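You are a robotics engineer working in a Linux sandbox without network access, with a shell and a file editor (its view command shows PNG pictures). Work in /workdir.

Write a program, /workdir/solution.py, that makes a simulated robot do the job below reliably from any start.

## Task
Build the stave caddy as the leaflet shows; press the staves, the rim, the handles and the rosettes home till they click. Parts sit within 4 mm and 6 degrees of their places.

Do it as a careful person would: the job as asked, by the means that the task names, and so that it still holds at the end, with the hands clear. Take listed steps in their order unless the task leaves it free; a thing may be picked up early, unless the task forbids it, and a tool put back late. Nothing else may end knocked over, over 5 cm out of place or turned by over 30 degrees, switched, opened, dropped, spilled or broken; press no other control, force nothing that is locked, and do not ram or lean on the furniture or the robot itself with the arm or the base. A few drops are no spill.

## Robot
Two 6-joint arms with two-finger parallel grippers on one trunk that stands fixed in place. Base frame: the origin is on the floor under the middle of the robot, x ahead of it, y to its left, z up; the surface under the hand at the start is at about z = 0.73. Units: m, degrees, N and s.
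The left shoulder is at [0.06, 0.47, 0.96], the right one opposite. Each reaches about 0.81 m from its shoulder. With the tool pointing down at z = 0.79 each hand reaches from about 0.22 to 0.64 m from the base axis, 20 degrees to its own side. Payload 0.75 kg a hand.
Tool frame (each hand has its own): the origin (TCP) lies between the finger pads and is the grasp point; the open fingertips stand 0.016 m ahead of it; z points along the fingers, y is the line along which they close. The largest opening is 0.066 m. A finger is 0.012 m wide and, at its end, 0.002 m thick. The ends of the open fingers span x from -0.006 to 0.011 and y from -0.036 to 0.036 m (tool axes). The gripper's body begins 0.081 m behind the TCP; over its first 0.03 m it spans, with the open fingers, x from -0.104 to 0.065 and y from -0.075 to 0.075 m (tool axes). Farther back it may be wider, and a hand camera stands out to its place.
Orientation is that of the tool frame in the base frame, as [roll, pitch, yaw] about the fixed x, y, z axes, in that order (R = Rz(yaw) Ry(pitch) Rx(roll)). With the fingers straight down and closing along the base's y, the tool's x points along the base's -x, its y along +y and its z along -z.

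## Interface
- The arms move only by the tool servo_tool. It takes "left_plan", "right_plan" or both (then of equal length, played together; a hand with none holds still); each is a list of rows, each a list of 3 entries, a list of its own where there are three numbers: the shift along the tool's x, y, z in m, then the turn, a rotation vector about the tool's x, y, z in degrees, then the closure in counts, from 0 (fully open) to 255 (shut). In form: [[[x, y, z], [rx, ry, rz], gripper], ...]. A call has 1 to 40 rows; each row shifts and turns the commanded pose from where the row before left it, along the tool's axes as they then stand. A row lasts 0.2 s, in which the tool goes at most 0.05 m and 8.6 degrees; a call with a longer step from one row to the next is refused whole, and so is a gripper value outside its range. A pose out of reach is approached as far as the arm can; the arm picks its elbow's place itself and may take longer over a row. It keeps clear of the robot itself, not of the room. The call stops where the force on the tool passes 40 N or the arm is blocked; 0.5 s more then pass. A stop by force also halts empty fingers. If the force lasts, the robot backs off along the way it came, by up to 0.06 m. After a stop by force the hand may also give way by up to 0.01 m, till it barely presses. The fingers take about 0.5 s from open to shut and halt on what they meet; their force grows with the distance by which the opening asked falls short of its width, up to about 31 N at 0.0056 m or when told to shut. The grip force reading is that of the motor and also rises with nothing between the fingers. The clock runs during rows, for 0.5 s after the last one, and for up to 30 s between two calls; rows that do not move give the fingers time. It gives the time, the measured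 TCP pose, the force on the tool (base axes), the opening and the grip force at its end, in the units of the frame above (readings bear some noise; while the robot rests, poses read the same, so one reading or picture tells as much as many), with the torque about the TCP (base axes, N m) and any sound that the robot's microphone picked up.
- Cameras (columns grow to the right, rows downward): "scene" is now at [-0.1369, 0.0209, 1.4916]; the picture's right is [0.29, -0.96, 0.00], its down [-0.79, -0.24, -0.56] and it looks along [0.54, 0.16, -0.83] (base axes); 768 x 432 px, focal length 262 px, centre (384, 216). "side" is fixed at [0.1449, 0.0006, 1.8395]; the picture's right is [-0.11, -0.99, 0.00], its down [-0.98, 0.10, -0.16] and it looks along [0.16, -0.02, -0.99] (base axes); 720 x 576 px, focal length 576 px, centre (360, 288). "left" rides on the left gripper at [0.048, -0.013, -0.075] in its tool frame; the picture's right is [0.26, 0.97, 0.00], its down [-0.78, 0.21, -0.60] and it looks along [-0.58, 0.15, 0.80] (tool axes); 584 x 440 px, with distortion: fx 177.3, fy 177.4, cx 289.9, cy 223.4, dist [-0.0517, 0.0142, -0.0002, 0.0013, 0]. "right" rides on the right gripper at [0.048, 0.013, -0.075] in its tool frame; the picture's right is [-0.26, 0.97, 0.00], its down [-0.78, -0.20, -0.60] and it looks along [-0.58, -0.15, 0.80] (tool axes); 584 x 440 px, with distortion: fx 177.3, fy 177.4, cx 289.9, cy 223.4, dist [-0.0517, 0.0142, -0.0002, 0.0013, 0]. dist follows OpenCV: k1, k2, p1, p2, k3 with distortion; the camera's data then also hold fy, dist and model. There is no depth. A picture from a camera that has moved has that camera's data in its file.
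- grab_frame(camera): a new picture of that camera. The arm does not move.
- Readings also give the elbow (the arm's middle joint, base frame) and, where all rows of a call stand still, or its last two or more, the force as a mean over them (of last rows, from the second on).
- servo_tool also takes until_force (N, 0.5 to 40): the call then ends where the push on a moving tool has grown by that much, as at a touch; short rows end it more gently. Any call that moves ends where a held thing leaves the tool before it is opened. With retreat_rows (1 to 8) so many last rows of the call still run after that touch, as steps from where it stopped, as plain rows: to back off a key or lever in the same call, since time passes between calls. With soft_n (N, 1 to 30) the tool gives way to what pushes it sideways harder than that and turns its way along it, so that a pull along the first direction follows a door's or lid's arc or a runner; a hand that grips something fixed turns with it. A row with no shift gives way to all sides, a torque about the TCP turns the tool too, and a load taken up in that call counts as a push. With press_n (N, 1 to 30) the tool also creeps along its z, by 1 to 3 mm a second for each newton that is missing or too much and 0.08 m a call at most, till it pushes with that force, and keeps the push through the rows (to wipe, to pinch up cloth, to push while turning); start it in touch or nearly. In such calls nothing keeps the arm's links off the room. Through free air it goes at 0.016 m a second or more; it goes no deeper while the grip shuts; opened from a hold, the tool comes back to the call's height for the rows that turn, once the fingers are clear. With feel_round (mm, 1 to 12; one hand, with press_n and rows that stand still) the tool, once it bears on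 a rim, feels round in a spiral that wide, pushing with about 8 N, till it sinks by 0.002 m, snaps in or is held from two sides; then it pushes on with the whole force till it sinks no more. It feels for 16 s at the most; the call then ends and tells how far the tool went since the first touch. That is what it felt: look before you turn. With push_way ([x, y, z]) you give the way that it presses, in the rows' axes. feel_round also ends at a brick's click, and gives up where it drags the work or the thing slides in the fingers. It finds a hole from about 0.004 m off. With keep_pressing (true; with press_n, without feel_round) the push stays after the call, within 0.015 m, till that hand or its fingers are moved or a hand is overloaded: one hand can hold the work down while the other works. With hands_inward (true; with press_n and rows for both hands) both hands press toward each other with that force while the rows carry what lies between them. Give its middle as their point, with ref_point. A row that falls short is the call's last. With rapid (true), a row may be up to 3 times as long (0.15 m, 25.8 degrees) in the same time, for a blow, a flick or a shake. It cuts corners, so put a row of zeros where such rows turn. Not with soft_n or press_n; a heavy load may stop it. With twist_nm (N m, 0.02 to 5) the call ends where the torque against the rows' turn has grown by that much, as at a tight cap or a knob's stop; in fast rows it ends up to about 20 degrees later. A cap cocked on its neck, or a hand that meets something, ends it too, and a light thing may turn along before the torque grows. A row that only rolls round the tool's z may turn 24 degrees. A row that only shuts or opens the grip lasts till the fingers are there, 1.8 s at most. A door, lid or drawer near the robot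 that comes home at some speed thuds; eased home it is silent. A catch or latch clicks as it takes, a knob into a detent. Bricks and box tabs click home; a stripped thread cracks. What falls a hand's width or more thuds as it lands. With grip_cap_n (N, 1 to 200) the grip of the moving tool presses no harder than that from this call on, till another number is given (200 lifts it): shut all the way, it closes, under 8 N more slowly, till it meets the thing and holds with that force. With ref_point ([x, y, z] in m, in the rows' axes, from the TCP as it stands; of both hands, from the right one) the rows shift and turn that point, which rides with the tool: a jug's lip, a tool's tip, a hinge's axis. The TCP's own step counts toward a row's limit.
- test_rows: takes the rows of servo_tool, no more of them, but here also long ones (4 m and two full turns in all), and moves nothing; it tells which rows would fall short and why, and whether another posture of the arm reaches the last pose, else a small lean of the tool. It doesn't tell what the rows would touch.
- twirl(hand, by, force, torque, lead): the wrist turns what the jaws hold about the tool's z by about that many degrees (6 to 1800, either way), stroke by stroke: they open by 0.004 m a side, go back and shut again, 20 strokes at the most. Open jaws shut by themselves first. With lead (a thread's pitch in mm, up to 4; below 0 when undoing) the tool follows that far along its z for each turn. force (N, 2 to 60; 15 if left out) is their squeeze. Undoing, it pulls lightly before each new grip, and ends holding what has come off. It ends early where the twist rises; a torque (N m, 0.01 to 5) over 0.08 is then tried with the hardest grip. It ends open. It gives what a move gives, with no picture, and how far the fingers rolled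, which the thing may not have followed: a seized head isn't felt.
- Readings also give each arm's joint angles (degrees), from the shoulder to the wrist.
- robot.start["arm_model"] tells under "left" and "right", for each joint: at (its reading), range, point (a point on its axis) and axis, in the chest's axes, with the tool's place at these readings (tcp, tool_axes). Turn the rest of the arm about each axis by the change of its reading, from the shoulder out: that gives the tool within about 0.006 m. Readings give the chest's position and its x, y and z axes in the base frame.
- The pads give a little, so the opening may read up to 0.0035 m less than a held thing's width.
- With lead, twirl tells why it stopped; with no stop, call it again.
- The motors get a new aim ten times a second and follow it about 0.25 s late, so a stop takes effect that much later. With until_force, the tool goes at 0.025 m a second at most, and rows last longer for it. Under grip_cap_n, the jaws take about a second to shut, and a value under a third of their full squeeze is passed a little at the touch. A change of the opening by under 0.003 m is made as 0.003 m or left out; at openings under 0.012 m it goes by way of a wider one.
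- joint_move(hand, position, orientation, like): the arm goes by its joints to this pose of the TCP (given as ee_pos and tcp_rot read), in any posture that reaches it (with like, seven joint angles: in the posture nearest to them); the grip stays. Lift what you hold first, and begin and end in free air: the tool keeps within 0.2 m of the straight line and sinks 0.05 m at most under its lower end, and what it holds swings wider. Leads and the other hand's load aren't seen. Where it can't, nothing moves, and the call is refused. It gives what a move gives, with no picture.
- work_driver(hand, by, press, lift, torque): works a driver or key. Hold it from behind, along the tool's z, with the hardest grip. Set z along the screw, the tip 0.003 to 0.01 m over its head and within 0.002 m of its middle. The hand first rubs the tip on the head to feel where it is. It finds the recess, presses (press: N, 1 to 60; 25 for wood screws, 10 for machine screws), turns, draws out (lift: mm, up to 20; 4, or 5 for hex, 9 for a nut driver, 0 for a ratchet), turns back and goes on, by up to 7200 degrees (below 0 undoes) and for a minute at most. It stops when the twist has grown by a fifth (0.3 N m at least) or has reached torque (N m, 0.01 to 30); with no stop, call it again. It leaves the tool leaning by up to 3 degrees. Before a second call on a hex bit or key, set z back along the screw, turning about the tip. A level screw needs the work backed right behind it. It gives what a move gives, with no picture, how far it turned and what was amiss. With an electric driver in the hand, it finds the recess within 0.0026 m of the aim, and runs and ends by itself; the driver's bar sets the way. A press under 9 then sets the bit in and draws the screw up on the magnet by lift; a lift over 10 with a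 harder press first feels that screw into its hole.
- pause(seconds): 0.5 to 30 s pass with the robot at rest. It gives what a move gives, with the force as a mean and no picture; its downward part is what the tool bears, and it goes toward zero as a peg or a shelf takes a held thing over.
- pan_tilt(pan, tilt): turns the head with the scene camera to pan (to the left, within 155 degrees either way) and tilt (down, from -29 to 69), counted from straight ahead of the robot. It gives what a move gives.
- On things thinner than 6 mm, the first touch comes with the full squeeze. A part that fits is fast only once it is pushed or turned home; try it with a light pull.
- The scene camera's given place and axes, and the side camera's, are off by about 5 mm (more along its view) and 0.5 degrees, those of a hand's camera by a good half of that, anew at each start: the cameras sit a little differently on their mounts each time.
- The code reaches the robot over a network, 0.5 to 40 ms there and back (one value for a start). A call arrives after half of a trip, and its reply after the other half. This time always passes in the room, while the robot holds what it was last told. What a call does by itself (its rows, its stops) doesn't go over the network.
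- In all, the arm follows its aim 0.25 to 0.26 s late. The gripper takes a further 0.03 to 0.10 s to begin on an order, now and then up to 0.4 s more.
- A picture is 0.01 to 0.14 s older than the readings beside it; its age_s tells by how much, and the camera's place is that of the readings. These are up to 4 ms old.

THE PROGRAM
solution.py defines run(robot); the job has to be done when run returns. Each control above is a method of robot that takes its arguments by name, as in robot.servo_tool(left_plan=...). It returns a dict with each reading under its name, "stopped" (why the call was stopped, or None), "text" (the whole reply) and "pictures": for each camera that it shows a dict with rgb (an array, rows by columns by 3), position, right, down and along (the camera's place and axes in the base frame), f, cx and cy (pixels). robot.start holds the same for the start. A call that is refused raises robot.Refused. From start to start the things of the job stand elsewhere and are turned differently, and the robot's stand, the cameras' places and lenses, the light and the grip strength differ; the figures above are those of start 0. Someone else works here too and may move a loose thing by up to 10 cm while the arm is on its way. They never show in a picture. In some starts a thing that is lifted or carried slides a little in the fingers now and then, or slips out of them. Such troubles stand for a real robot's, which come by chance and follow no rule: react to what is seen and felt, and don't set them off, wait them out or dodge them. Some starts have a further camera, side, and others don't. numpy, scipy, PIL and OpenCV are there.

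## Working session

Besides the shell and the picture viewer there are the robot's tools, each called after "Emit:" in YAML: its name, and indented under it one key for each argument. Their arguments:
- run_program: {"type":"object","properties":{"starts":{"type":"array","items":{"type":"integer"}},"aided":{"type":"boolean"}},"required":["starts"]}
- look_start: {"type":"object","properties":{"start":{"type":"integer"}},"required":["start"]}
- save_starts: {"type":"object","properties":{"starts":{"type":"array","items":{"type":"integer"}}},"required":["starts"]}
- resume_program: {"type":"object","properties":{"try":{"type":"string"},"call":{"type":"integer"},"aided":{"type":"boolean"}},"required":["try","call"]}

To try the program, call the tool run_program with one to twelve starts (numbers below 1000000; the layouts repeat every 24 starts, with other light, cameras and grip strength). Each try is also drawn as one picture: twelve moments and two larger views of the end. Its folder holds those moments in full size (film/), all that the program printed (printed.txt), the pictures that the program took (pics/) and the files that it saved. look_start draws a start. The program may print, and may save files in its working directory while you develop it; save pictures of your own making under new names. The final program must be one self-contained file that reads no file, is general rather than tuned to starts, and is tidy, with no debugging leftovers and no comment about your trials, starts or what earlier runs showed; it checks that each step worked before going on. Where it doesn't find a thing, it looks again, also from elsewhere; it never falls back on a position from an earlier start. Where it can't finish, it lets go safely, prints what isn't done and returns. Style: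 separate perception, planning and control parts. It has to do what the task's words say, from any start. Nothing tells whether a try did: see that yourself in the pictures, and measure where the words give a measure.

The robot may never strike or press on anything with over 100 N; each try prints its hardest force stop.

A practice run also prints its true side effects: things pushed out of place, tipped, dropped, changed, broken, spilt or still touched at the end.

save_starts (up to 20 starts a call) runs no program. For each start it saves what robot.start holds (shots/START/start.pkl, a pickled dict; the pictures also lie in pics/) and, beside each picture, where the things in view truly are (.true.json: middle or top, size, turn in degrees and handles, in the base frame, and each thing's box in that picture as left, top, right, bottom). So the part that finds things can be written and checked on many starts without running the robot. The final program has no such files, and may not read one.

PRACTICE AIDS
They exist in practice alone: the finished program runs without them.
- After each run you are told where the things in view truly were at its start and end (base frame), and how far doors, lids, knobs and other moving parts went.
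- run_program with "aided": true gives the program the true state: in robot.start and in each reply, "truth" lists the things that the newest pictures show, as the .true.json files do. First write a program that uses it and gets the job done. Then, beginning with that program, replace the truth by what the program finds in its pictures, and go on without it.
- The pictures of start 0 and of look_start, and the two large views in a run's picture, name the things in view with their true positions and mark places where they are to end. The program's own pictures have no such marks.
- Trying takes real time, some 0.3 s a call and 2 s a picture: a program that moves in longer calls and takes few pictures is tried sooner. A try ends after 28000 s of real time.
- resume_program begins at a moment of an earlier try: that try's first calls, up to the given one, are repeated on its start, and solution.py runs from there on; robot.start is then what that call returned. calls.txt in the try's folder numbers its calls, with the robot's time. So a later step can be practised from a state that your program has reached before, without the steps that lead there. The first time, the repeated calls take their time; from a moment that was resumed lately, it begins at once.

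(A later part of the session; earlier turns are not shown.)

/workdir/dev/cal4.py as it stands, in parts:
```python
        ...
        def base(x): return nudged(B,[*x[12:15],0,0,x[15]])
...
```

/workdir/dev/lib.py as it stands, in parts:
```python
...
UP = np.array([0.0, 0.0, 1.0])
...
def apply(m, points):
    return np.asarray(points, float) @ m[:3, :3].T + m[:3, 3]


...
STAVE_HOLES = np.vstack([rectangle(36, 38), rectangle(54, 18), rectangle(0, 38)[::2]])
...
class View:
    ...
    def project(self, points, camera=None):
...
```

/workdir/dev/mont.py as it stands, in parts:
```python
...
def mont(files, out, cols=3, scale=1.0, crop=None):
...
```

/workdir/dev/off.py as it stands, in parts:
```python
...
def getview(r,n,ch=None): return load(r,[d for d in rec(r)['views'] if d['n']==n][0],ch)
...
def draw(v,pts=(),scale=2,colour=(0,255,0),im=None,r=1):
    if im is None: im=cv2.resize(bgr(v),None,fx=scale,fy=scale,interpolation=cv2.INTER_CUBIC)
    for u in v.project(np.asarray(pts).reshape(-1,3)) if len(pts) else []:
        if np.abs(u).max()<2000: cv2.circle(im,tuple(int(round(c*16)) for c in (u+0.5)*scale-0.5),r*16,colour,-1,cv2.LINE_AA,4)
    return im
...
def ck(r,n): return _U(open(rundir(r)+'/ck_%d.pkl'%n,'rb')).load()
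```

```bash
cd /workdir/runs; sed -n 48,80p 071_start75/log.txt | cut -c1-230; echo; sed -n 28,56p 071_start83/log.txt | cut -c1-230; cat ../dev/src/60_plan.py
```

```text
[167] press 2 [  6.    0.4   0.7 -10.9  11.5] [  9.5  -0.7  -0.7 -12.1  13.6] 1
[168] try -0.4 0 [ 0.2  -0.04  4.99] [ 0.09  0.42 -3.22] [ -1.01  -1.02 -12.03] [ 0.   1.1 -0.3]
[172] caddy [-0.59  0.13  0.  ] -0.001 [0.94] [1.   1.   0.68 1.   1.   1.   1.   1.   1.   0.78]
[172] pad on base [0.7  0.53 0.  ] -0.2 [0.89 0.89 0.22 0.19]
[172] checkpoint stave
[172] stave 2 hole 6 0.88 15.0
[174] racked [ 0.41 -0.35 -0.  ] 0.798 0.569
[176] reached [-0.82  0.12 -0.69]
[177] closed 0.008
[180] caddy [ 0.39 -0.01 -0.  ] -0.113 [0.98] [1.   1.   0.85 1.   0.95 1.   1.   1.   1.   0.  ]
[182] held [-1.33  0.14  0.34] 0.975 0.624
[182] caddy [-0.23 -0.04  0.  ] 0.057 [0.97] [1.   1.   0.86 1.   0.86 1.   1.   1.   1.   0.  ]
[185] land [0.5  0.11 3.84] [ 0.45 -0.3  -2.35]
[190] press 3 [  6.    1.1  -0.9 -11.1   9.7] [ 13.    0.3  -4.5 -12.5  16.1] 0
[191] try -0.4 0 [0.5  0.11 3.84] [ 0.45 -0.3  -2.35] [ -0.76  -5.52 -12.39] [-0.3 -0.6  0. ]
[195] caddy [ 0.28 -0.72 -0.  ] -0.043 [0.95] [1.   1.   0.81 1.   1.   1.   0.9  1.   1.   0.85]
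[195] stave 2 hole 6 0.88 15.0
[197] racked [-0.21  0.1   0.01] 0.736 0.024
[197] checkpoint seek
[225] lying? [444.89 255.58 741.28] 0.199 [446.38 257.3  739.54] 93.601 0.133 0.14 4
[231] lying? [266.74 258.56 758.12] 0.188 [266.15 264.28 755.82] 96.775 8.977 0.136 3
[263] lying? [ 383.55 -285.44  752.  ] 0.202 [ 384.91 -285.25  754.  ] 87.665 11.098 0.147 4
[271] TRUTH lying [] offset [ 0.01 -0.  ]
[273] caddy [-0.36  0.53 -0.  ] -0.072 [0.94] [1.   1.   0.95 1.   1.   1.   0.57 0.95 1.   0.84]
[273] pad on base [0.66 0.56 0.  ] -0.298 [0.94 0.92 0.22 0.22]
[273] gather False 0.9 39.0 0
[275] lying again [5.72 1.5  2.23] 4.976 0.167
[278] reached [ 0.46  2.5  -1.08]
[280] picked 0.0 [ 0.97 -0.19 -6.9 ] [1.2 0.5 0.3]
[283] TROUBLE the stave is not in the fingers
[286] checkpoint trouble
[288] caddy [ 0.05 -0.32  0.  ] 0.092 [0.92] [1.   1.   0.8  1.   1.   0.9  0.55 1.   1.   0.9 ]
[288] checkpoint seek

[151] stave 0 hole 2 1.0 15.0
[153] racked [ 0.17  1.31 -0.73] 0.672 0.784
[156] reached [-0.76 -0.25  0.58]
[157] closed 0.007
[160] caddy [ 0.36  0.08 -0.  ] 0.048 [0.99] [1.   1.   0.   1.   0.95 1.   1.   1.   1.   1.  ]
[162] held [-3.75 -0.17  0.97] 1.807 0.693
[162] caddy [ 0.13  0.66 -0.  ] -0.038 [1.] [1. 1. 0. 1. 1. 1. 1. 1. 1. 1.]
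[168] land [-2.51 -2.79  1.47] [ 0.22  0.77 -2.51]
[173] press 3 [  6.   -0.4  -1.2 -11.2   8.9] [ 13.    0.2  -0.1 -11.5  16.5] 0
[174] try -0.4 0 [-2.51 -2.79  1.47] [ 0.22  0.77 -2.51] [ -0.68  -0.49 -10.13] [ 0.  -0.9  0.2]
[178] caddy [-0.36 -1.09 -0.  ] -0.124 [0.9] [0.86 1.   0.71 1.   0.75 1.   1.   0.73 1.   1.  ]
[178] in hole? [-3.18 -4.62  0.84] 0.446 0.707
[178] stave 0 hole 2 1.0 15.0
[180] racked [ 0.24 -0.06 -0.23] 0.553 0.006
[180] checkpoint seek
[210] lying? [227.15 205.39 751.87] 0.184 [225.26 209.13 757.43] 103.021 6.184 0.135 3
[216] lying? [322.82 216.18 761.  ] 0.171 [326.52 200.15 758.83] 101.475 1.633 0.078 3
[240] lying? [ 422.71 -245.68  750.85] 0.176 [ 423.3  -244.88  749.54] 85.43 3.035 0.137 4
[256] lying? [ 331.27 -359.07  745.12] 0.225 [ 329.61 -357.26  747.59] 89.364 7.538 0.171 4
[264] TRUTH lying [] offset [0. 0.]
[266] caddy [0.23 0.41 0.  ] -0.04 [0.93] [0.86 1.   0.8  1.   0.86 1.   1.   0.86 0.95 1.  ]
[266] pad on base [2.59 0.15 0.  ] -0.271 [0.94 0.94 0.19 0.33]
[266] gather False 0.279 39.0 0
[268] lying again [-1.22  0.   -2.23] 3.745 0.213
[270] reached [ 0.33  1.9  -1.01]
[272] picked 0.0 [ 1.91  0.19 -3.5 ] [-3.8 -1.1 15.7]
[275] TROUBLE the stave is not in the fingers
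[278] checkpoint trouble
[280] caddy [-0.13 -0.26 -0.  ] 0.074 [0.93] [0.95 1.   0.76 1.   0.77 1.   1.   0.86 1.   1.  ]


# ======================================================================================
# Planning
# ======================================================================================

SAFE_HEIGHT, TOP_HEIGHT = 0.875, 0.91
FINGERTIP = 16.6 * MM
# Cross-sections of a finger: z, the span of x, and the span of y from its inner face (mm).
FINGER_SECTIONS = np.array([(16.6, -6, 6, 0, 2), (5, -7, 10, 0, 7), (-10, -12, 14, 2, 14), (-26, -18, 18, 4, 22),
                            (-45, -25, 27, 6, 30), (-65, -30, 27, 6, 42)])
# The gripper's rail, its camera and what stands out behind: spans of x, y and z (mm).
BODY_BOXES = [((-30, 30), (-75, 75), (-111, -81)), ((0, 68), (-36, 36), (-120, -72)),
              ((-104, 0), (-36, 36), (-120, -81)), ((-45, 45), (-45, 45), (-220, -120))]


@functools.lru_cache(None)
def hand_points(width):
    """Points on the surface of a hand with this opening, in the tool frame."""
    points = []
    for z in np.r_[np.linspace(16.6, -14, 9), -20, -26, -35, -45, -55, -65]:
        x0, x1, y0, y1 = (np.interp(-z, -FINGER_SECTIONS[:, 0], column) for column in FINGER_SECTIONS.T[1:])
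        ring = [(x0, y0), (x0, (y0 + y1) / 2), (0.5 * x0, y1), (0, y1), (0.5 * x1, y1), (x1, (y0 + y1) / 2), (x1, y0), (0, y0)]
        points += [(x, side * (y + width / MM / 2), z) for x, y in ring for side in (-1, 1)]
    for box in BODY_BOXES:
        points += itertools.product(*(np.linspace(low, high, int((high - low) / 16) + 2) for low, high in box))
    return np.array(points) * MM


class Block:
    """Something to keep clear of: an upright prism with rounded corners, hollow if it has a wall."""

    def __init__(self, place, half, top, radius=0.0, wall=None):
        self.inward, self.half, self.top, self.radius, self.wall = inverse(place), half, top, radius, wall

    def distance(self, points):
        local = apply(self.inward, points)
        aside = box_distance(local[..., 0], local[..., 1], *self.half, self.radius)
        if self.wall:
            aside = np.abs(aside + self.wall / 2) - self.wall / 2
        above = points[..., 2] - self.top
        return np.hypot(np.maximum(aside, 0), np.maximum(above, 0)) + np.minimum(np.maximum(aside, above), 0)


def post(point, radius, top):
    return Block(pose(point), (radius, radius), top, radius)


def surroundings(place):
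    """Things as high as a band, which may lie anywhere at some distance from a place."""
    return Block(levelled(place, 0), (1, 1), TRAY + BAND_HEIGHT, 1, 0.9)


PLATFORM = Block(pose(), (PLATFORM_EDGE, 0.7), 0.845)


def clearance(tool, width, blocks):
    points = apply(tool, hand_points(width))
    return min(block.distance(points).min() for block in [PLATFORM, *blocks])


def ease(chain, tool, width, blocks=(), lift=0.0):
    """How well a pose suits the arm, also when lifted: up to 1 with reach and room to spare, below 0 without."""
    reach = min(chain.margin(tool), chain.margin(shifted(tool, lift * UP)), 10) / 10
    if reach < -1:
        return reach - 10
    room = min(clearance(tool, width, blocks) / (6 * MM), 1)
    return 0.8 * min(reach, room) + 0.1 * (reach + room)


def best_transfer(chain, grips, width, starts, ends):
    """The easiest way to take a part from one place to another.

    grips are tool poses in the part's frame, each with a price. starts and ends each hold the part's
    poses that are as good as one another, the blocks there and the lift needed.
    Returns the ease, the grip and the part's poses at the start and at the end.
    """
    plans = []
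    for grip, price in grips:
        chosen = [max(((ease(chain, place @ grip, width, blocks, lift) - 0.05 * twist(chain, place @ grip), place)
                       for place in places), key=lambda choice: choice[0]) for places, blocks, lift in (starts, ends)]
        eases = [choice[0] for choice in chosen]
        plans.append((0.8 * min(eases) + 0.1 * sum(eases) - price, grip, chosen[0][1], chosen[1][1]))
    return max(plans, key=lambda plan: plan[0])


def twist(chain, tool):
    """How far the wrist is rolled, in quarter turns."""
    return np.abs(chain.solve(tool)[[3, 5]]).sum() / 90


def either_way(place):
    return [place, place @ flat_pose(0, 0, 0, 180)]


def any_way(place):
    return [place @ flat_pose(0, 0, 0, yaw) for yaw in range(0, 360, 10)]


def grip_at(place, rotation, point):
    """The tool pose with this rotation that has a point of the tool at a place."""
    return pose(place - rotation @ point, rotation)


def lowest_corner(lean):
    """The fingertips' lowest point in a hand that leans."""
    return np.array([6 * MM * np.clip(lean / 3, -1, 1), 0, FINGERTIP])


def viewpoint(chain, target, distance, turn=0.0, lean=0.0, side=0.0, floor=SAFE_HEIGHT):
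    """A tool pose from which the camera has the target in its clear view; None if there is none."""
    out = bearing(target - chain.shoulder)
    for back, extra in itertools.product((0, 0.03, 0.06, 0.1), sorted(range(-32, 60, 4), key=lambda e: abs(e - 1))):
        rotation = from_rotvec(side * heading(out)) @ hand_down(out + turn, lean + extra, out)
        eye = target - (distance + back) * rotation @ unit([-0.1, 0, 1])
        tool = pose(eye - rotation @ chain.mount()[:3, 3], rotation)
        if tool[2, 3] > floor and eye[0] > 0.2 and chain.margin(tool) > 3:
            return tool
    return None


def work_spot(points, room, base):
    """Where both arms reach the base best, a spot farther out for turning it on the way, and a clearing behind."""
    labels, _ = ndimage.label(room > 0.04)
    own = labels == labels.ravel()[np.linalg.norm((points - base[:3, 3])[..., :2], axis=-1).argmin()]

    def nearest(ideal, wanted):
        cost = np.linalg.norm(points[..., :2] - ideal, axis=-1) + 3 * np.maximum(wanted - room, 0) + ~own
        return flat_pose(*points.reshape(-1, 3)[cost.argmin(), :2], BASE_TOP, -10)

    spot = nearest((0.31, -0.02), 0.072)
    return spot, nearest(spot[:2, 3] + (0.09, 0), 0.088), levelled(nearest(spot[:2, 3] + (0.17, 0), 0.06), TABLE)[:3, 3]


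def plan_haul(chain, start, end):
    """Merit, grip and opening for hauling the base by two fingertips set into two of its holes."""
    plans = []
    for (a, b), lean in itertools.product(itertools.permutations(STAVE_HOLES, 2), (41, 36, 31)):
        width = round(np.linalg.norm(b - a) - 2 * MM, 4)
        if 0.03 < width < 0.06:
            grip = grip_at((a + b) / 2, hand_down(bearing(b - a) - 90, lean), lowest_corner(lean))
            tools = [blend(start, end, share) @ grip for share in (0, 0.5, 1)]
            worst = min(ease(chain, tool, width, lift=0.03) for tool in tools)
            price = (41 - lean) / 40 + 0.3 * (width < 0.05) + 0.1 * max(twist(chain, tool) for tool in tools)
            plans.append((min(worst, 0.6) - price, grip, width))
    return max(plans, key=lambda plan: plan[0])


def pad_grips(shifts=(0, -12, 12, -24, 24), leans=range(-30, 31, 6)):
    """Grips across the pad's width, with the fingertips just above its underside."""
    return [(grip_at(np.array([x, 0, 3]) * MM, hand_down(0, lean), lowest_corner(lean)), abs(lean) / 150 + abs(x) / 100)
            for x in shifts for lean in leans]


def roomier_place(chain, pad, blocks):
    """A pose near by to which the pad can be slid, and at which it can be gripped."""
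    def merit(change):
        end = moved(pad, change)
        swept = np.vstack([apply(blend(pad, end, share), PAD_CORE[0]) for share in (0.5, 1)])
        room = min(block.distance(swept).min() for block in blocks)
        easy = max(ease(chain, place @ grip, OPEN, blocks, 0.06) for place in either_way(end) for grip, _ in pad_grips([0], (-18, 0, 18)))
        return min(easy, 0.9) + min(room / 0.01 - 1, 0) - np.hypot(*change[:2]) / 200 - abs(change[2]) / 150

    return moved(pad, max(itertools.product((0, 25, 50, 75), range(-60, 61, 30), range(-60, 61, 30)), key=merit))


def plan_slide(chain, start, end, blocks):
    """Grip, opening and lean for sliding the pad from one pose to another with both fingertips on its top."""
    def merit(plan):
        grip, width, _ = plan
        return 20 * width + sum(min(ease(chain, place @ grip, width, blocks, 0.03), 0.7) - 0.15 * twist(chain, place @ grip)
                                for place in (start, end))

    return max(((grip_at(PAD_THICKNESS * UP, hand_down(yaw, lean), lowest_corner(lean)), width, lean)
                for yaw in range(0, 360, 15) for lean in range(-40, 21, 10) for width in (0.02, 0.032, 0.044)), key=merit)


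def band_grips(shifts):
    """Grips of a band's long wall that come between two staves and have its nearer end under the camera."""
    return [(grip_at(np.array([x + shift, 48, -1]) * MM, hand_down(yaw, lean), lowest_corner(lean) * [0.5, 0, 1]), abs(lean) / 100)
            for x, yaw in ((-18, 0), (18, 180)) for shift in shifts for lean in range(-32, 41, 8)]


def plan_hooking(chain, band, blocks, ends):
    """best_transfer for a band, with reach left for rolling the hand about the gripped wall.

    A tilted band is taken by its higher long wall, and rather towards its lower end.
    """
    def plan(place):
        grips = [(grip, price - min(chain.margin(place @ about_wall(12) @ grip), 0) / 10 + 80 * place[2, 0] * grip[0, 3])
                 for grip, price in band_grips((0, -4, 4) if tilt_of(band) > 4 else [0])]
        return best_transfer(chain, grips, 0.022, ([place], blocks, 0.1), ends)

    return max((plan(place) for place in either_way(band) if place[2, 1] > -0.15), key=lambda found: found[0])


def rim_grips():
    """Grips across a bar of the rim, rather a long one, with the fingertips just above its underside."""
    return [(grip_at(np.array([x, y, -9]) * MM, hand_down(yaw + back, lean), lowest_corner(lean)), abs(lean) / 100 + price)
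            for x, y, yaw, price in ((0, 40.5, 0, 0), (56, 0, 90, 0.5)) for back in (0, 180) for lean in range(-32, 41, 8)]


def handle_grips():
    """Grips of a handle's faces, with the fingertips just above its underside."""
    return [(grip_at(4 * MM * UP, hand_down(0, lean), lowest_corner(lean)), abs(lean) / 100) for lean in range(-24, 33, 8)]


def rosette_grips():
    """Grips across a rosette's petals."""
    return [(grip_at((ROSETTE_PIN + 3 * MM) * UP, hand_down(0, lean), lowest_corner(lean) * [0.5, 0, 1]), abs(lean) / 100)
            for lean in range(-24, 33, 8)]


def tipped_grips():
    """Grips from above across the petals of a rosette that has tipped over."""
    return [(grip_at(16 * MM * UP, spin(1, -ROSETTE_TIPPED) @ hand_down(yaw, lean), (0, 0, FINGERTIP - 6 * MM)), abs(lean) / 100)
            for yaw in (0, 180) for lean in range(-16, 33, 8)]


def level_ways(place):
    """The turns of a round part about its axis at which the fingers close on it horizontally."""
    return [way for way in any_way(place) if abs(way[2, 1]) < 0.1]


def handy_places(chain, part, spots, grips, width, blocks):
    """The best few of the poses at which a part can be laid down on these spots, for taking it by one of these grips."""
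    places = [pose(spot, spin(2, yaw) @ part[:3, :3]) for spot in spots for yaw in range(0, 360, 45)]
    return sorted(places, key=lambda place: -max(ease(chain, way @ grip, width, blocks, 0.06) - price
                                                 for way in level_ways(place) for grip, price in grips))[:8]


def stave_grip(chain, stations):
    """Tool poses, with one lean, for holding a stave by its top; stations hold top, opening, blocks and lift."""
    plans = []
    for lean in range(10, 46, 5):
        chosen = []
        for top, width, blocks, lift in stations:
            tools = [(pose(top - 5 * MM * UP, hand_down(bearing(top - chain.shoulder) + turn, lean)), abs(turn) / 150)
                     for turn in range(-36, 37, 9)]
            chosen.append(max(((ease(chain, tool, width, blocks, lift) - price, tool) for tool, price in tools),
                              key=lambda choice: choice[0]))
        plans.append((min(choice[0] for choice in chosen) - abs(lean - 15) / 100, [choice[1] for choice in chosen]))
    return max(plans, key=lambda plan: plan[0])


def lying_grip(along, lean, yaw=0):
    """A grip across a lying stave, before the fingertips have gone down beside it."""
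    return grip_at(np.array([along, 0, 0.5]) * MM, hand_down(yaw, lean), lowest_corner(lean))


def end_grips():
    """Grips of a lying stave's top from beyond it, by which the hand can stand it up."""
    return [(lying_grip(along, lean), (lean + 39) / 80 + (38 - along) / 60) for along in (38, 32) for lean in (-39, -35, -31)]


def cross_grips():
    """Grips anywhere along a lying stave, rather near its middle."""
    return [(lying_grip(along, lean, yaw), abs(lean) / 150 + abs(along) / 300)
            for along in range(-39, 40, 13) for lean in range(-30, 31, 15) for yaw in (0, 180)]


def stave_beds(chain, spots, blocks):
    """The best few of the poses at which a stave can be laid down on these spots, for taking it by its top."""
    def merit(place):
        room = min(block.distance(apply(place, STAVE_AXIS)).min() for block in blocks)
        return min(room / 0.02, 1) + 0.5 * max(ease(chain, way @ end_grips()[1][0], 0.02, blocks, 0.1) for way in either_way(place))

    return sorted((flat_pose(*spot + STAVE_RADIUS * UP, yaw) for spot in spots for yaw in range(0, 180, 20)), key=merit)[-3:]


def easiest(chain, tools, width, blocks=(), lift=0.06):
    """Of some tool poses, the one that suits the arm best."""
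    return max(tools, key=lambda tool: ease(chain, tool, width, blocks, lift) - 0.15 * twist(chain, tool))


def holding_pose(chain, top, load, blocks):
    """The tool pose for holding a stave upright with its top at a place."""
    tools = [flat_pose(*top - STAVE_LENGTH * UP, yaw) @ inverse(load) for yaw in range(0, 360, 9)]
    return easiest(chain, tools, 0.02, blocks, 0.11)


def tapping_pose(chain, point, blocks):
    """The tool pose for pressing on a point with the shut fingertips, and the point of the tool that presses."""
    out = bearing(point - chain.shoulder)
    plans = []
    for turn, lean in itertools.product(range(-60, 61, 15), range(0, 41, 8)):
        tip = lowest_corner(lean) * [0.6, 0, 1]
        tool = grip_at(point, hand_down(out + turn, lean), tip)
        easy = ease(chain, shifted(tool, 6 * MM * UP), 0.0, blocks, 0.03)
        plans.append((easy - 0.15 * twist(chain, tool) - lean / 150, tool, tip))
    return max(plans, key=lambda plan: plan[0])[1:]
```

```bash
cd /workdir/dev; cat src/42_staves.py src/48_caddy.py src/49_fallen.py; cat > q14.py <<'E'
from off import *
ims=[]
for r,n,k in (('071_start75',195,197),('071_start83',178,180)):
    v=getview(r,n); j=ck(r,k); base=j.places['base']
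    h=apply(base,STAVE_HOLES[j.hole]); im=draw(v,[h,h+0.084*UP],3,r=2)
    u=(v.project(base[:3,3]+0.03*UP)*3).astype(int); y0=max(u[1]-280,0); ims.append(im[y0:y0+560,u[0]-340:u[0]+340])
mont(ims,'/workdir/v/a.png',2,1)
E
./py q14.py
```

```text
# ======================================================================================
# Perception: the parts
# ======================================================================================

RACKED = (TRAY + RACK_HEIGHT + 4 * MM, TRAY + STAVE_LENGTH - STAVE_TAPER)


def find_rack(views, middle):
    """The pose of the stave rack, by its two rows of staves, and how clearly each stave shows."""
    chart = Chart(middle, 0.24, 0.0, 1.6 * MM)
    layer = np.concatenate([standing_score(views, rows, *RACKED) for rows in np.array_split(chart.points, 6)])
    layer = cv2.dilate(layer.astype(np.float32), np.ones((3, 3)))

    def paint(x, y):
        return (np.hypot(x[..., None] - RACK_PLACES[:, 0], y[..., None] - RACK_PLACES[:, 1]) < 1.6 * MM).any(-1)

    def score(trials):
        return standing_score(views, laid_out(trials, RACK_PLACES), *RACKED).mean(1)

    guesses = chart.matches(layer, paint, 0.11, np.arange(-45, 45.1, 1.5), 4, 0.006)
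    best = max((climb(score, guess[:3], (MM, MM, 0.6), 4) for guess in guesses), key=lambda fit: fit[1])[0]
    rack = flat_pose(*best[:2], TRAY, best[2])
    return rack, standing_score(views, apply(rack, RACK_PLACES), *RACKED)


def stave_outline(eye, feet, tops, bare, with_foot=False):
    """Points and tangents of staves as seen from the eye: the sides, from the share bare of their
    length up, then the top face and, if wanted, the near half of the foot."""
    feet, tops = np.asarray(feet)[..., None, :], np.asarray(tops)[..., None, :]
    axis = unit(tops - feet)
    side = unit(np.cross(axis, tops - eye))
    front = np.cross(axis, side)
    centres = feet + np.linspace(bare, 0.95, 6)[:, None] * (tops - feet)
    points = [centres + STAVE_RADIUS * side, centres - STAVE_RADIUS * side]
    tangents = [np.broadcast_to(axis, centres.shape)] * 2
    arcs = [(tops, STAVE_END_RADIUS, np.arange(0, 360, 36))]
    if with_foot:
        arcs.append((feet + STAVE_TAPER * axis, STAVE_RADIUS, np.linspace(-50, 50, 8)))
    for centre, radius, angles in arcs:
        cos, sin = np.cos(np.radians(angles))[:, None], np.sin(np.radians(angles))[:, None]
        points.append(centre + radius * (cos * front + sin * side))
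        tangents.append(cos * side - sin * front)
    return np.concatenate(points, -2), np.concatenate(tangents, -2)


def fit_stave(views, ends, grid, spread, bare, with_foot=False):
    """The foot and the top of a stave whose ends(parameters) are nearly known, and the fit's support."""
    def outline(parameters, eye):
        return stave_outline(eye, *ends(parameters), bare, with_foot)

    trials = np.array(list(itertools.product(*grid)), float)
    scores = np.mean([edge_strength(view, *outline(trials, view.eye))[0].mean(1) for view in views], 0)
    scores -= 0.01 * (soften(trials / spread, 1) ** 2).sum(1)
    parameters, marks = fit_outline(views, outline, spread, trials[scores.argmax()], reaches=(2.0, 1.5))
    return *ends(parameters), support(marks)


def sight_loose_stave(view, foot):
    """Foot, top and support of a stave that stands in the hole with this foot, and may lean."""
    def ends(shift):
        lean = shift @ np.eye(3)[:2] * MM
        return foot + 0 * lean, foot + STAVE_LENGTH * unit(lean + STAVE_LENGTH * UP)

    return fit_stave([view], ends, [np.arange(-14, 14.1, 0.75)] * 2, (8, 8), 0.2)


def sight_held_stave(views, tool, stave):
    """The pose of the stave in the fingers, which may have swung in them or slid, and its support."""
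    foot, top = apply(stave, [(0, 0, 0), STAVE_LENGTH * UP])
    across = tool[:3, 1]
    along = unit(np.cross(across, UP))

    def ends(p):
        upper = top + p[..., 2:] @ np.array([along, across]) * MM
        lower = foot + p[..., :2] @ np.array([along, across]) * MM
        return upper + STAVE_LENGTH * unit(lower - upper), upper

    views = [view.riding_with(views[-1]) for view in views]
    grid = [np.arange(-26, 26.1, 1), np.arange(-4, 4.1, 1), np.arange(-9, 9.1, 1), [0]]
    foot, top, backing = fit_stave(views, ends, grid, (6, 1.5, 2, 0.5), 0.06, with_foot=True)
    return pose(foot, turn_onto(stave[:3, 2], top - foot) @ stave[:3, :3]), backing


def fit_board(view, place, holes, radius, depth, standing, bare):
    """The pose of a drilled board's top, from a guess, by its free holes and by the staves in the others,
    of which the share bare is hidden from below.

    Returns the pose, the fit's support, and the support for each hole or its stave.
    """
    def outline(change, eye):
        mouths = apply(moved(place, change), holes)
        staves = stave_outline(eye, mouths - depth * UP, mouths + (STAVE_LENGTH - depth) * UP, bare)
        rings = circles(mouths, radius, 22)
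        return [np.where(standing[:, None, None], stave, ring.reshape(stave.shape)).reshape(-1, 3)
                for stave, ring in zip(staves, rings)]

    points, tangents = outline(np.zeros(3), view.eye)
    trials = np.array(list(itertools.product(np.arange(-9, 9.1, 1.5), np.arange(-9, 9.1, 1.5), (-2, 0, 2), [0])))
    placed = laid_out(trials[:, :3] * [MM, MM, 1] + [*place[:2, 3], 0], points - place[:3, 3] * [1, 1, 0])
    starts = [np.zeros(4), trials[edge_strength(view, placed, tangents)[0].mean(1).argmax()]]
    spread = (10, 10, 10, 2 if standing.all() else 0.01)
    change, marks = max((fit_outline([view], outline, spread, start) for start in starts), key=lambda fit: support(fit[1]))
    return moved(place, change), support(marks), np.array([support(each) for each in marks.reshape(len(holes), -1)])


def fit_caddy(view, place, standing, layers):
    """fit_board for the base, with these staves standing and so many bands about them."""
    bare = max(0.3, (HOLE_DEPTH + layers * BAND_HEIGHT + 2 * MM) / STAVE_LENGTH)
    if not standing.all():
        view = view.behind([apply(place, PAD_BODY)])
    return fit_board(view, place, STAVE_HOLES, HOLE_RADIUS, HOLE_DEPTH, standing, bare)


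def fit_rack(view, place, racked):
    """fit_board for the stave rack, whose pose is that of its underside."""
    top, backing, each = fit_board(view, shifted(place, RACK_HEIGHT * UP), RACK_PLACES, RACK_HOLE_RADIUS, RACK_HEIGHT, racked, 0.3)
    return shifted(top, -RACK_HEIGHT * UP), backing, each


def woodiness(view):
    """How much each pixel has the colour of a stave, from 0 to 1."""
    if "wood" not in view.cache:
        red, green, blue = np.moveaxis(np.log(view.rgb + 15), -1, 0)
        view.cache["wood"] = np.clip((red - blue - 0.25) / 0.2, 0, 1) * np.clip((2 * green - red - blue) / 0.08 + 0.8, 0, 1)
    return view.cache["wood"]


def lying_pose(middle, axis):
    across = unit(np.cross(UP, axis))
    return pose(middle, np.column_stack([axis, across, np.cross(axis, across)]))


def lying_guesses(view, middle, half, count=5):
    """Poses at which the view may show a lying stave: two edges with wood between them, which do not run on."""
    chart, maps = Chart(middle, half, TRAY + 0.012, 1.5 * MM), []
    wood, yaws = chart.of(view, woodiness(view)), np.arange(0, 180, 4)

    def mean_along(layer, yaw, aside, near=0.0, far=0.042):
        line = chart.stencil(lambda x, y: (near <= abs(x)) * (abs(x) < far) * np.clip(1 - abs(y - aside) / chart.cell, 0, 1), 0.07, yaw)
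        return cv2.filter2D(layer, -1, line / line.sum(), borderType=cv2.BORDER_CONSTANT)

    for yaw in yaws:
        edges = edge_strength(view, chart.points, heading(yaw))[0].astype(np.float32)
        sides, beyond = (np.array([mean_along(edges, yaw, side * STAVE_RADIUS, *span) for side in (-1, 1)]) for span in ((), (0.054, 0.068)))
        maps.append((0.7 * sides.min(0) + 0.3 * sides.mean(0) - 0.3 * np.maximum(beyond.min(0), 0)) * mean_along(wood, yaw, 0))
    best, which, found = np.max(maps, 0), np.argmax(maps, 0), []
    while len(found) < count and best.max() > 0.12:
        cell = np.unravel_index(best.argmax(), best.shape)
        found.append(flat_pose(*chart.points[cell], yaws[which[cell]]))
        best[(np.abs(apply(inverse(found[-1]), chart.points)) < (0.05, 0.008, 1)).all(-1)] = 0
    return found


def stave_signs(view, middles, axes):
    """Signs, each from 0 to 1, that staves have these middles and axes, and the share of each stave that is in view."""
    middles, axes = middles[:, None], axes[:, None]
    centres = middles + np.r_[-53, -42:43:7, 53][:, None] * MM * axes
    sight, clear = middles - view.eye, view.shows(centres)
    side = unit(np.cross(axes, sight))
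    core, left, right = (np.log(view.read(view.project(centres + aside * MM * side)) + 15) for aside in (0, -3.3, 3.3))
    steps, pairs = np.linalg.norm(np.diff(core, axis=1), axis=-1), clear[:, 1:] & clear[:, :-1]

    def mean(values, shown=clear[:, 1:-1]):
        return (values * shown).sum(-1) / np.maximum(shown.sum(-1), 1)

    sides = mean(*cord_edges(view, centres[:, 1:-1], axes, STAVE_RADIUS))
    out = np.array([[-1], [-1], [1], [1]]) * axes
    tips = middles + STAVE_LENGTH / 2 * out + 1.3 * MM * np.array([[-1], [1], [-1], [1]]) * side
    tips -= 2.5 * MM * np.cross(side, axes) * np.sign((out * sight).sum(-1, keepdims=True))
    outline = 0.6 * sides.min(0) + 0.2 * sides.mean(0) + 0.2 * mean(*edge_strength(view, tips, side))
    wood = mean(view.read(view.project(centres[:, 1:-1]), woodiness(view)))
    rounded = mean(np.clip((core - (left + right) / 2).mean(-1)[:, 1:-1] / 0.12 + 0.3, 0, 1))
    even = mean(1 / (1 + (steps[:, 1:-1] / 0.15) ** 2), pairs[:, 1:-1])
    ending = np.where(pairs[:, [0, -1]], np.minimum(steps[:, [0, -1]] / 0.3, 1), 0.5).min(1)
    return outline, wood, rounded, even, ending, clear[:, 1:-1].mean(1)


def stave_likeness(views, middles, axes):
    """How much the views show staves with these middles and axes; about 0.4 for a real one."""
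    signs = np.array([stave_signs(view, middles, axes) for view in views])
    shares = signs[:, -1:]
    outline, *others = (signs[:, :-1] * shares).sum(0) / np.maximum(shares.sum(0), 0.6 * len(views))
    return outline * np.prod(0.3 + 0.7 * np.array(others), 0)


def fit_lying_stave(views, guess, rises=range(-16, 41, 4), slides=range(-20, 21, 4)):
    """The pose of a lying or leaning stave, and its likeness, from a guess that suits the first view.

    Each end may be higher by one of the rises, and the whole may be farther along by one of the slides (mm).
    """
    ends = apply(guess, np.outer((-1, 1), (0.045, 0, 0)))
    rays = (ends - views[0].eye) / (ends - views[0].eye)[:, 2:]
    trials = np.array(list(itertools.product(rises, rises, slides))) * MM
    tips = ends + trials[:, :2, None] * rays
    axes = unit(tips[:, 1] - tips[:, 0])
    middles = tips.mean(1) + trials[:, 2:] * axes
    best = stave_likeness(views, middles, axes).argmax()
    start = lying_pose(middles[best], axes[best])

    def staves(changes):
        return apply(start, changes[:, :3] * MM), unit(np.insert(changes[:, 3:], 0, 48, axis=1)) @ start[:3, :3].T

    change, likeness = climb(lambda changes: stave_likeness(views, *staves(changes)), np.zeros(5), (2.5, 1.5, 1.5, 1.5, 1.5), 4)
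    return lying_pose(*np.squeeze(staves(change[None]))), likeness
```

View /workdir/v/a.png

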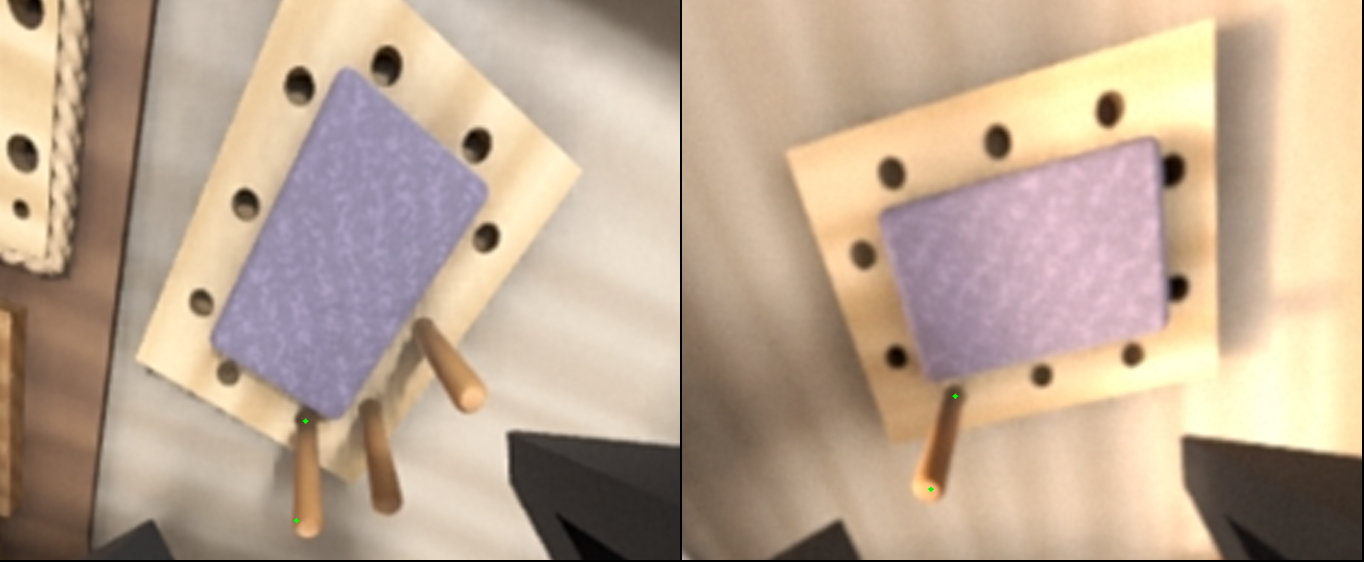

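```bash
cd /workdir/runs; grep -E "in hole\?|tapped" 0{46,50,64,71}_start*/log.txt | cut -c1-120 | head -60; echo; grep -n -E "TROUBLE|TRUTH|>> [^h]" 071_start7[03]/log.txt | cut -c1-220
```

```text
046_start25/log.txt:[289] in hole? [-6.73 -5.93  0.58] 0.756 0.498
046_start25/log.txt:[300] tapped True True
046_start25/log.txt:[346] in hole? [-0.54 -0.12  1.  ] 0.955 0.619
046_start25/log.txt:[359] tapped True True
046_start26/log.txt:[117] in hole? [ 0.16 -0.05  1.  ] 0.955 0.625
046_start26/log.txt:[127] tapped True True
046_start26/log.txt:[243] in hole? [0.02 0.45 1.  ] 0.864 0.497
046_start26/log.txt:[253] tapped True True
046_start26/log.txt:[278] in hole? [ 0.75 -0.56  1.  ] 0.751 0.679
046_start26/log.txt:[288] tapped True True
046_start26/log.txt:[313] in hole? [-0.22 -0.15  1.  ] 1.0 0.644
046_start26/log.txt:[324] tapped True True
046_start26/log.txt:[368] in hole? [ 0.19 -0.17  1.  ] 0.996 0.429
046_start26/log.txt:[379] tapped True True
046_start28/log.txt:[189] in hole? [-0.52  0.58  1.  ] 0.864 0.568
046_start28/log.txt:[204] tapped True True
046_start28/log.txt:[228] in hole? [ 0.1  -1.08  0.99] 0.901 0.572
046_start28/log.txt:[241] tapped True True
046_start28/log.txt:[287] in hole? [ 0.   -0.53  1.  ] 0.896 0.636
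046_start28/log.txt:[301] tapped True True
046_start28/log.txt:[326] in hole? [-0.04 -0.31  1.  ] 0.952 0.679
046_start28/log.txt:[337] tapped True True
046_start28/log.txt:[383] in hole? [-0.2  -0.41  1.  ] 1.0 0.317
046_start28/log.txt:[395] tapped True True
046_start30/log.txt:[141] in hole? [0.29 0.08 1.  ] 0.909 0.753
046_start30/log.txt:[152] tapped True True
046_start30/log.txt:[310] in hole? [0.08 0.48 1.  ] 0.864 0.594
046_start30/log.txt:[323] tapped True True
046_start30/log.txt:[348] in hole? [-0.36 -0.21  1.  ] 0.881 0.473
046_start30/log.txt:[359] tapped True True
046_start31/log.txt:[115] in hole? [0.16 0.41 1.  ] 0.885 0.727
046_start31/log.txt:[126] tapped True True
046_start31/log.txt:[176] in hole? [-0.14  0.21  1.  ] 0.895 0.658
046_start31/log.txt:[187] tapped True True
046_start31/log.txt:[286] in hole? [ 0.47 -0.3   1.  ] 0.792 0.591
046_start31/log.txt:[298] tapped True True
046_start31/log.txt:[364] in hole? [-0.49  0.04  1.  ] 0.864 0.41
046_start31/log.txt:[378] tapped True True
046_start34/log.txt:[139] in hole? [-0.37 -0.19  1.  ] 0.864 0.686
046_start34/log.txt:[153] tapped True True
046_start34/log.txt:[280] in hole? [-0.17  0.34  1.  ] 0.788 0.549
046_start34/log.txt:[294] tapped True True
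046_start36/log.txt:[251] in hole? [-0.76  0.24  1.  ] 0.622 0.666
046_start36/log.txt:[265] tapped True True
046_start36/log.txt:[357] in hole? [-0.05  0.24  1.  ] 0.818 0.727
046_start36/log.txt:[367] tapped True True
046_start36/log.txt:[438] in hole? [-0.04 -0.18  1.  ] 0.622 0.15
046_start36/log.txt:[448] tapped True True
046_start38/log.txt:[141] in hole? [0.1  0.32 1.  ] 0.727 0.545
046_start38/log.txt:[152] tapped True True
046_start38/log.txt:[311] in hole? [-0.34  0.62  1.  ] 0.994 0.638
046_start38/log.txt:[324] tapped True True
046_start38/log.txt:[375] in hole? [ 0.31 -0.21  1.  ] 1.0 0.525
046_start38/log.txt:[389] tapped True True
046_start46/log.txt:[239] in hole? [-0.07 -0.23  1.  ] 0.675 0.536
046_start46/log.txt:[253] tapped True True
050_start24/log.txt:[230] in hole? [-0.18  0.33  1.  ] 0.487 0.237
050_start24/log.txt:[240] tapped True 1
050_start27/log.txt:[193] in hole? [0.13 0.7  1.  ] 0.909 0.727
050_start27/log.txt:[207] tapped True 1

071_start70/log.txt:50:[183] TROUBLE it has missed its hole
071_start70/log.txt:200:[481] TROUBLE the band is not to be seen in the fingers
071_start70/log.txt:206:[488] TRUTH False False []
071_start70/log.txt:221:[516] TRUTH True True 
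071_start70/log.txt:237:[540] TRUTH True True 
071_start70/log.txt:253:[571] TRUTH True True 
071_start70/log.txt:263:[594] TROUBLE the band is not to be seen in the fingers
071_start70/log.txt:269:[601] TRUTH False False [([0.302, -0.042, 0.793], 0.0, 0)]
071_start70/log.txt:288:[635] TRUTH False True 
071_start70/log.txt:291:[638] TROUBLE the fingers have met something
071_start70/log.txt:297:[645] TRUTH False True 
071_start70/log.txt:298:[691] TROUBLE the brown band is not to be seen
071_start70/log.txt:304:[698] TRUTH False True 
071_start70/log.txt:305:[744] TROUBLE the brown band is not to be seen
071_start70/log.txt:311:[751] TRUTH False True 
071_start70/log.txt:319:[764]    >> stopped in row 2 (left hand): the held thing left the tool; the commanded pose is now the measured one
071_start70/log.txt:320:[764] TROUBLE the left arm was stopped: stopped in row 2 (left hand): the held thing left the tool; the commanded pose is now the measured one
071_start70/log.txt:321:[765]    >> stopped in row 3 (left hand): the held thing left the tool; the commanded pose is now the measured one
071_start73/log.txt:7:[68] TROUBLE the fingertips have come out of the holes
071_start73/log.txt:207:[524] TRUTH True True 
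071_start73/log.txt:211:[544] TROUBLE the band is no longer where it was
071_start73/log.txt:217:[551] TRUTH False False [([0.316, 0.001, 0.757], 170.0, 0)]
071_start73/log.txt:239:[588] TRUTH False True 
071_start73/log.txt:242:[594] TROUBLE the fingers have met something
071_start73/log.txt:248:[601] TRUTH False True 
071_start73/log.txt:249:[647] TROUBLE the cream band is not to be seen
071_start73/log.txt:255:[654] TRUTH False True 
071_start73/log.txt:260:[660] TROUBLE the fingers pinch the band
071_start73/log.txt:266:[667] TRUTH False True 
071_start73/log.txt:267:[713] TROUBLE the cream band is not to be seen
071_start73/log.txt:273:[720] TRUTH False True 
071_start73/log.txt:278:[728] TROUBLE the fingers pinch the band
071_start73/log.txt:282:[733] TRUTH True True 
071_start73/log.txt:298:[763] TRUTH True True 
071_start73/log.txt:308:[792] TROUBLE the band is not to be seen in the fingers
071_start73/log.txt:314:[799] TRUTH False False [([0.305, 0.009, 0.793], -13.0, 0)]
071_start73/log.txt:330:[831] TRUTH True True 
071_start73/log.txt:410:[983] TROUBLE it has missed its hole
071_start73/log.txt:424:[1009] TROUBLE the base is no longer where it was
071_start73/log.txt:433:[1024] TROUBLE it has missed its hole
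```

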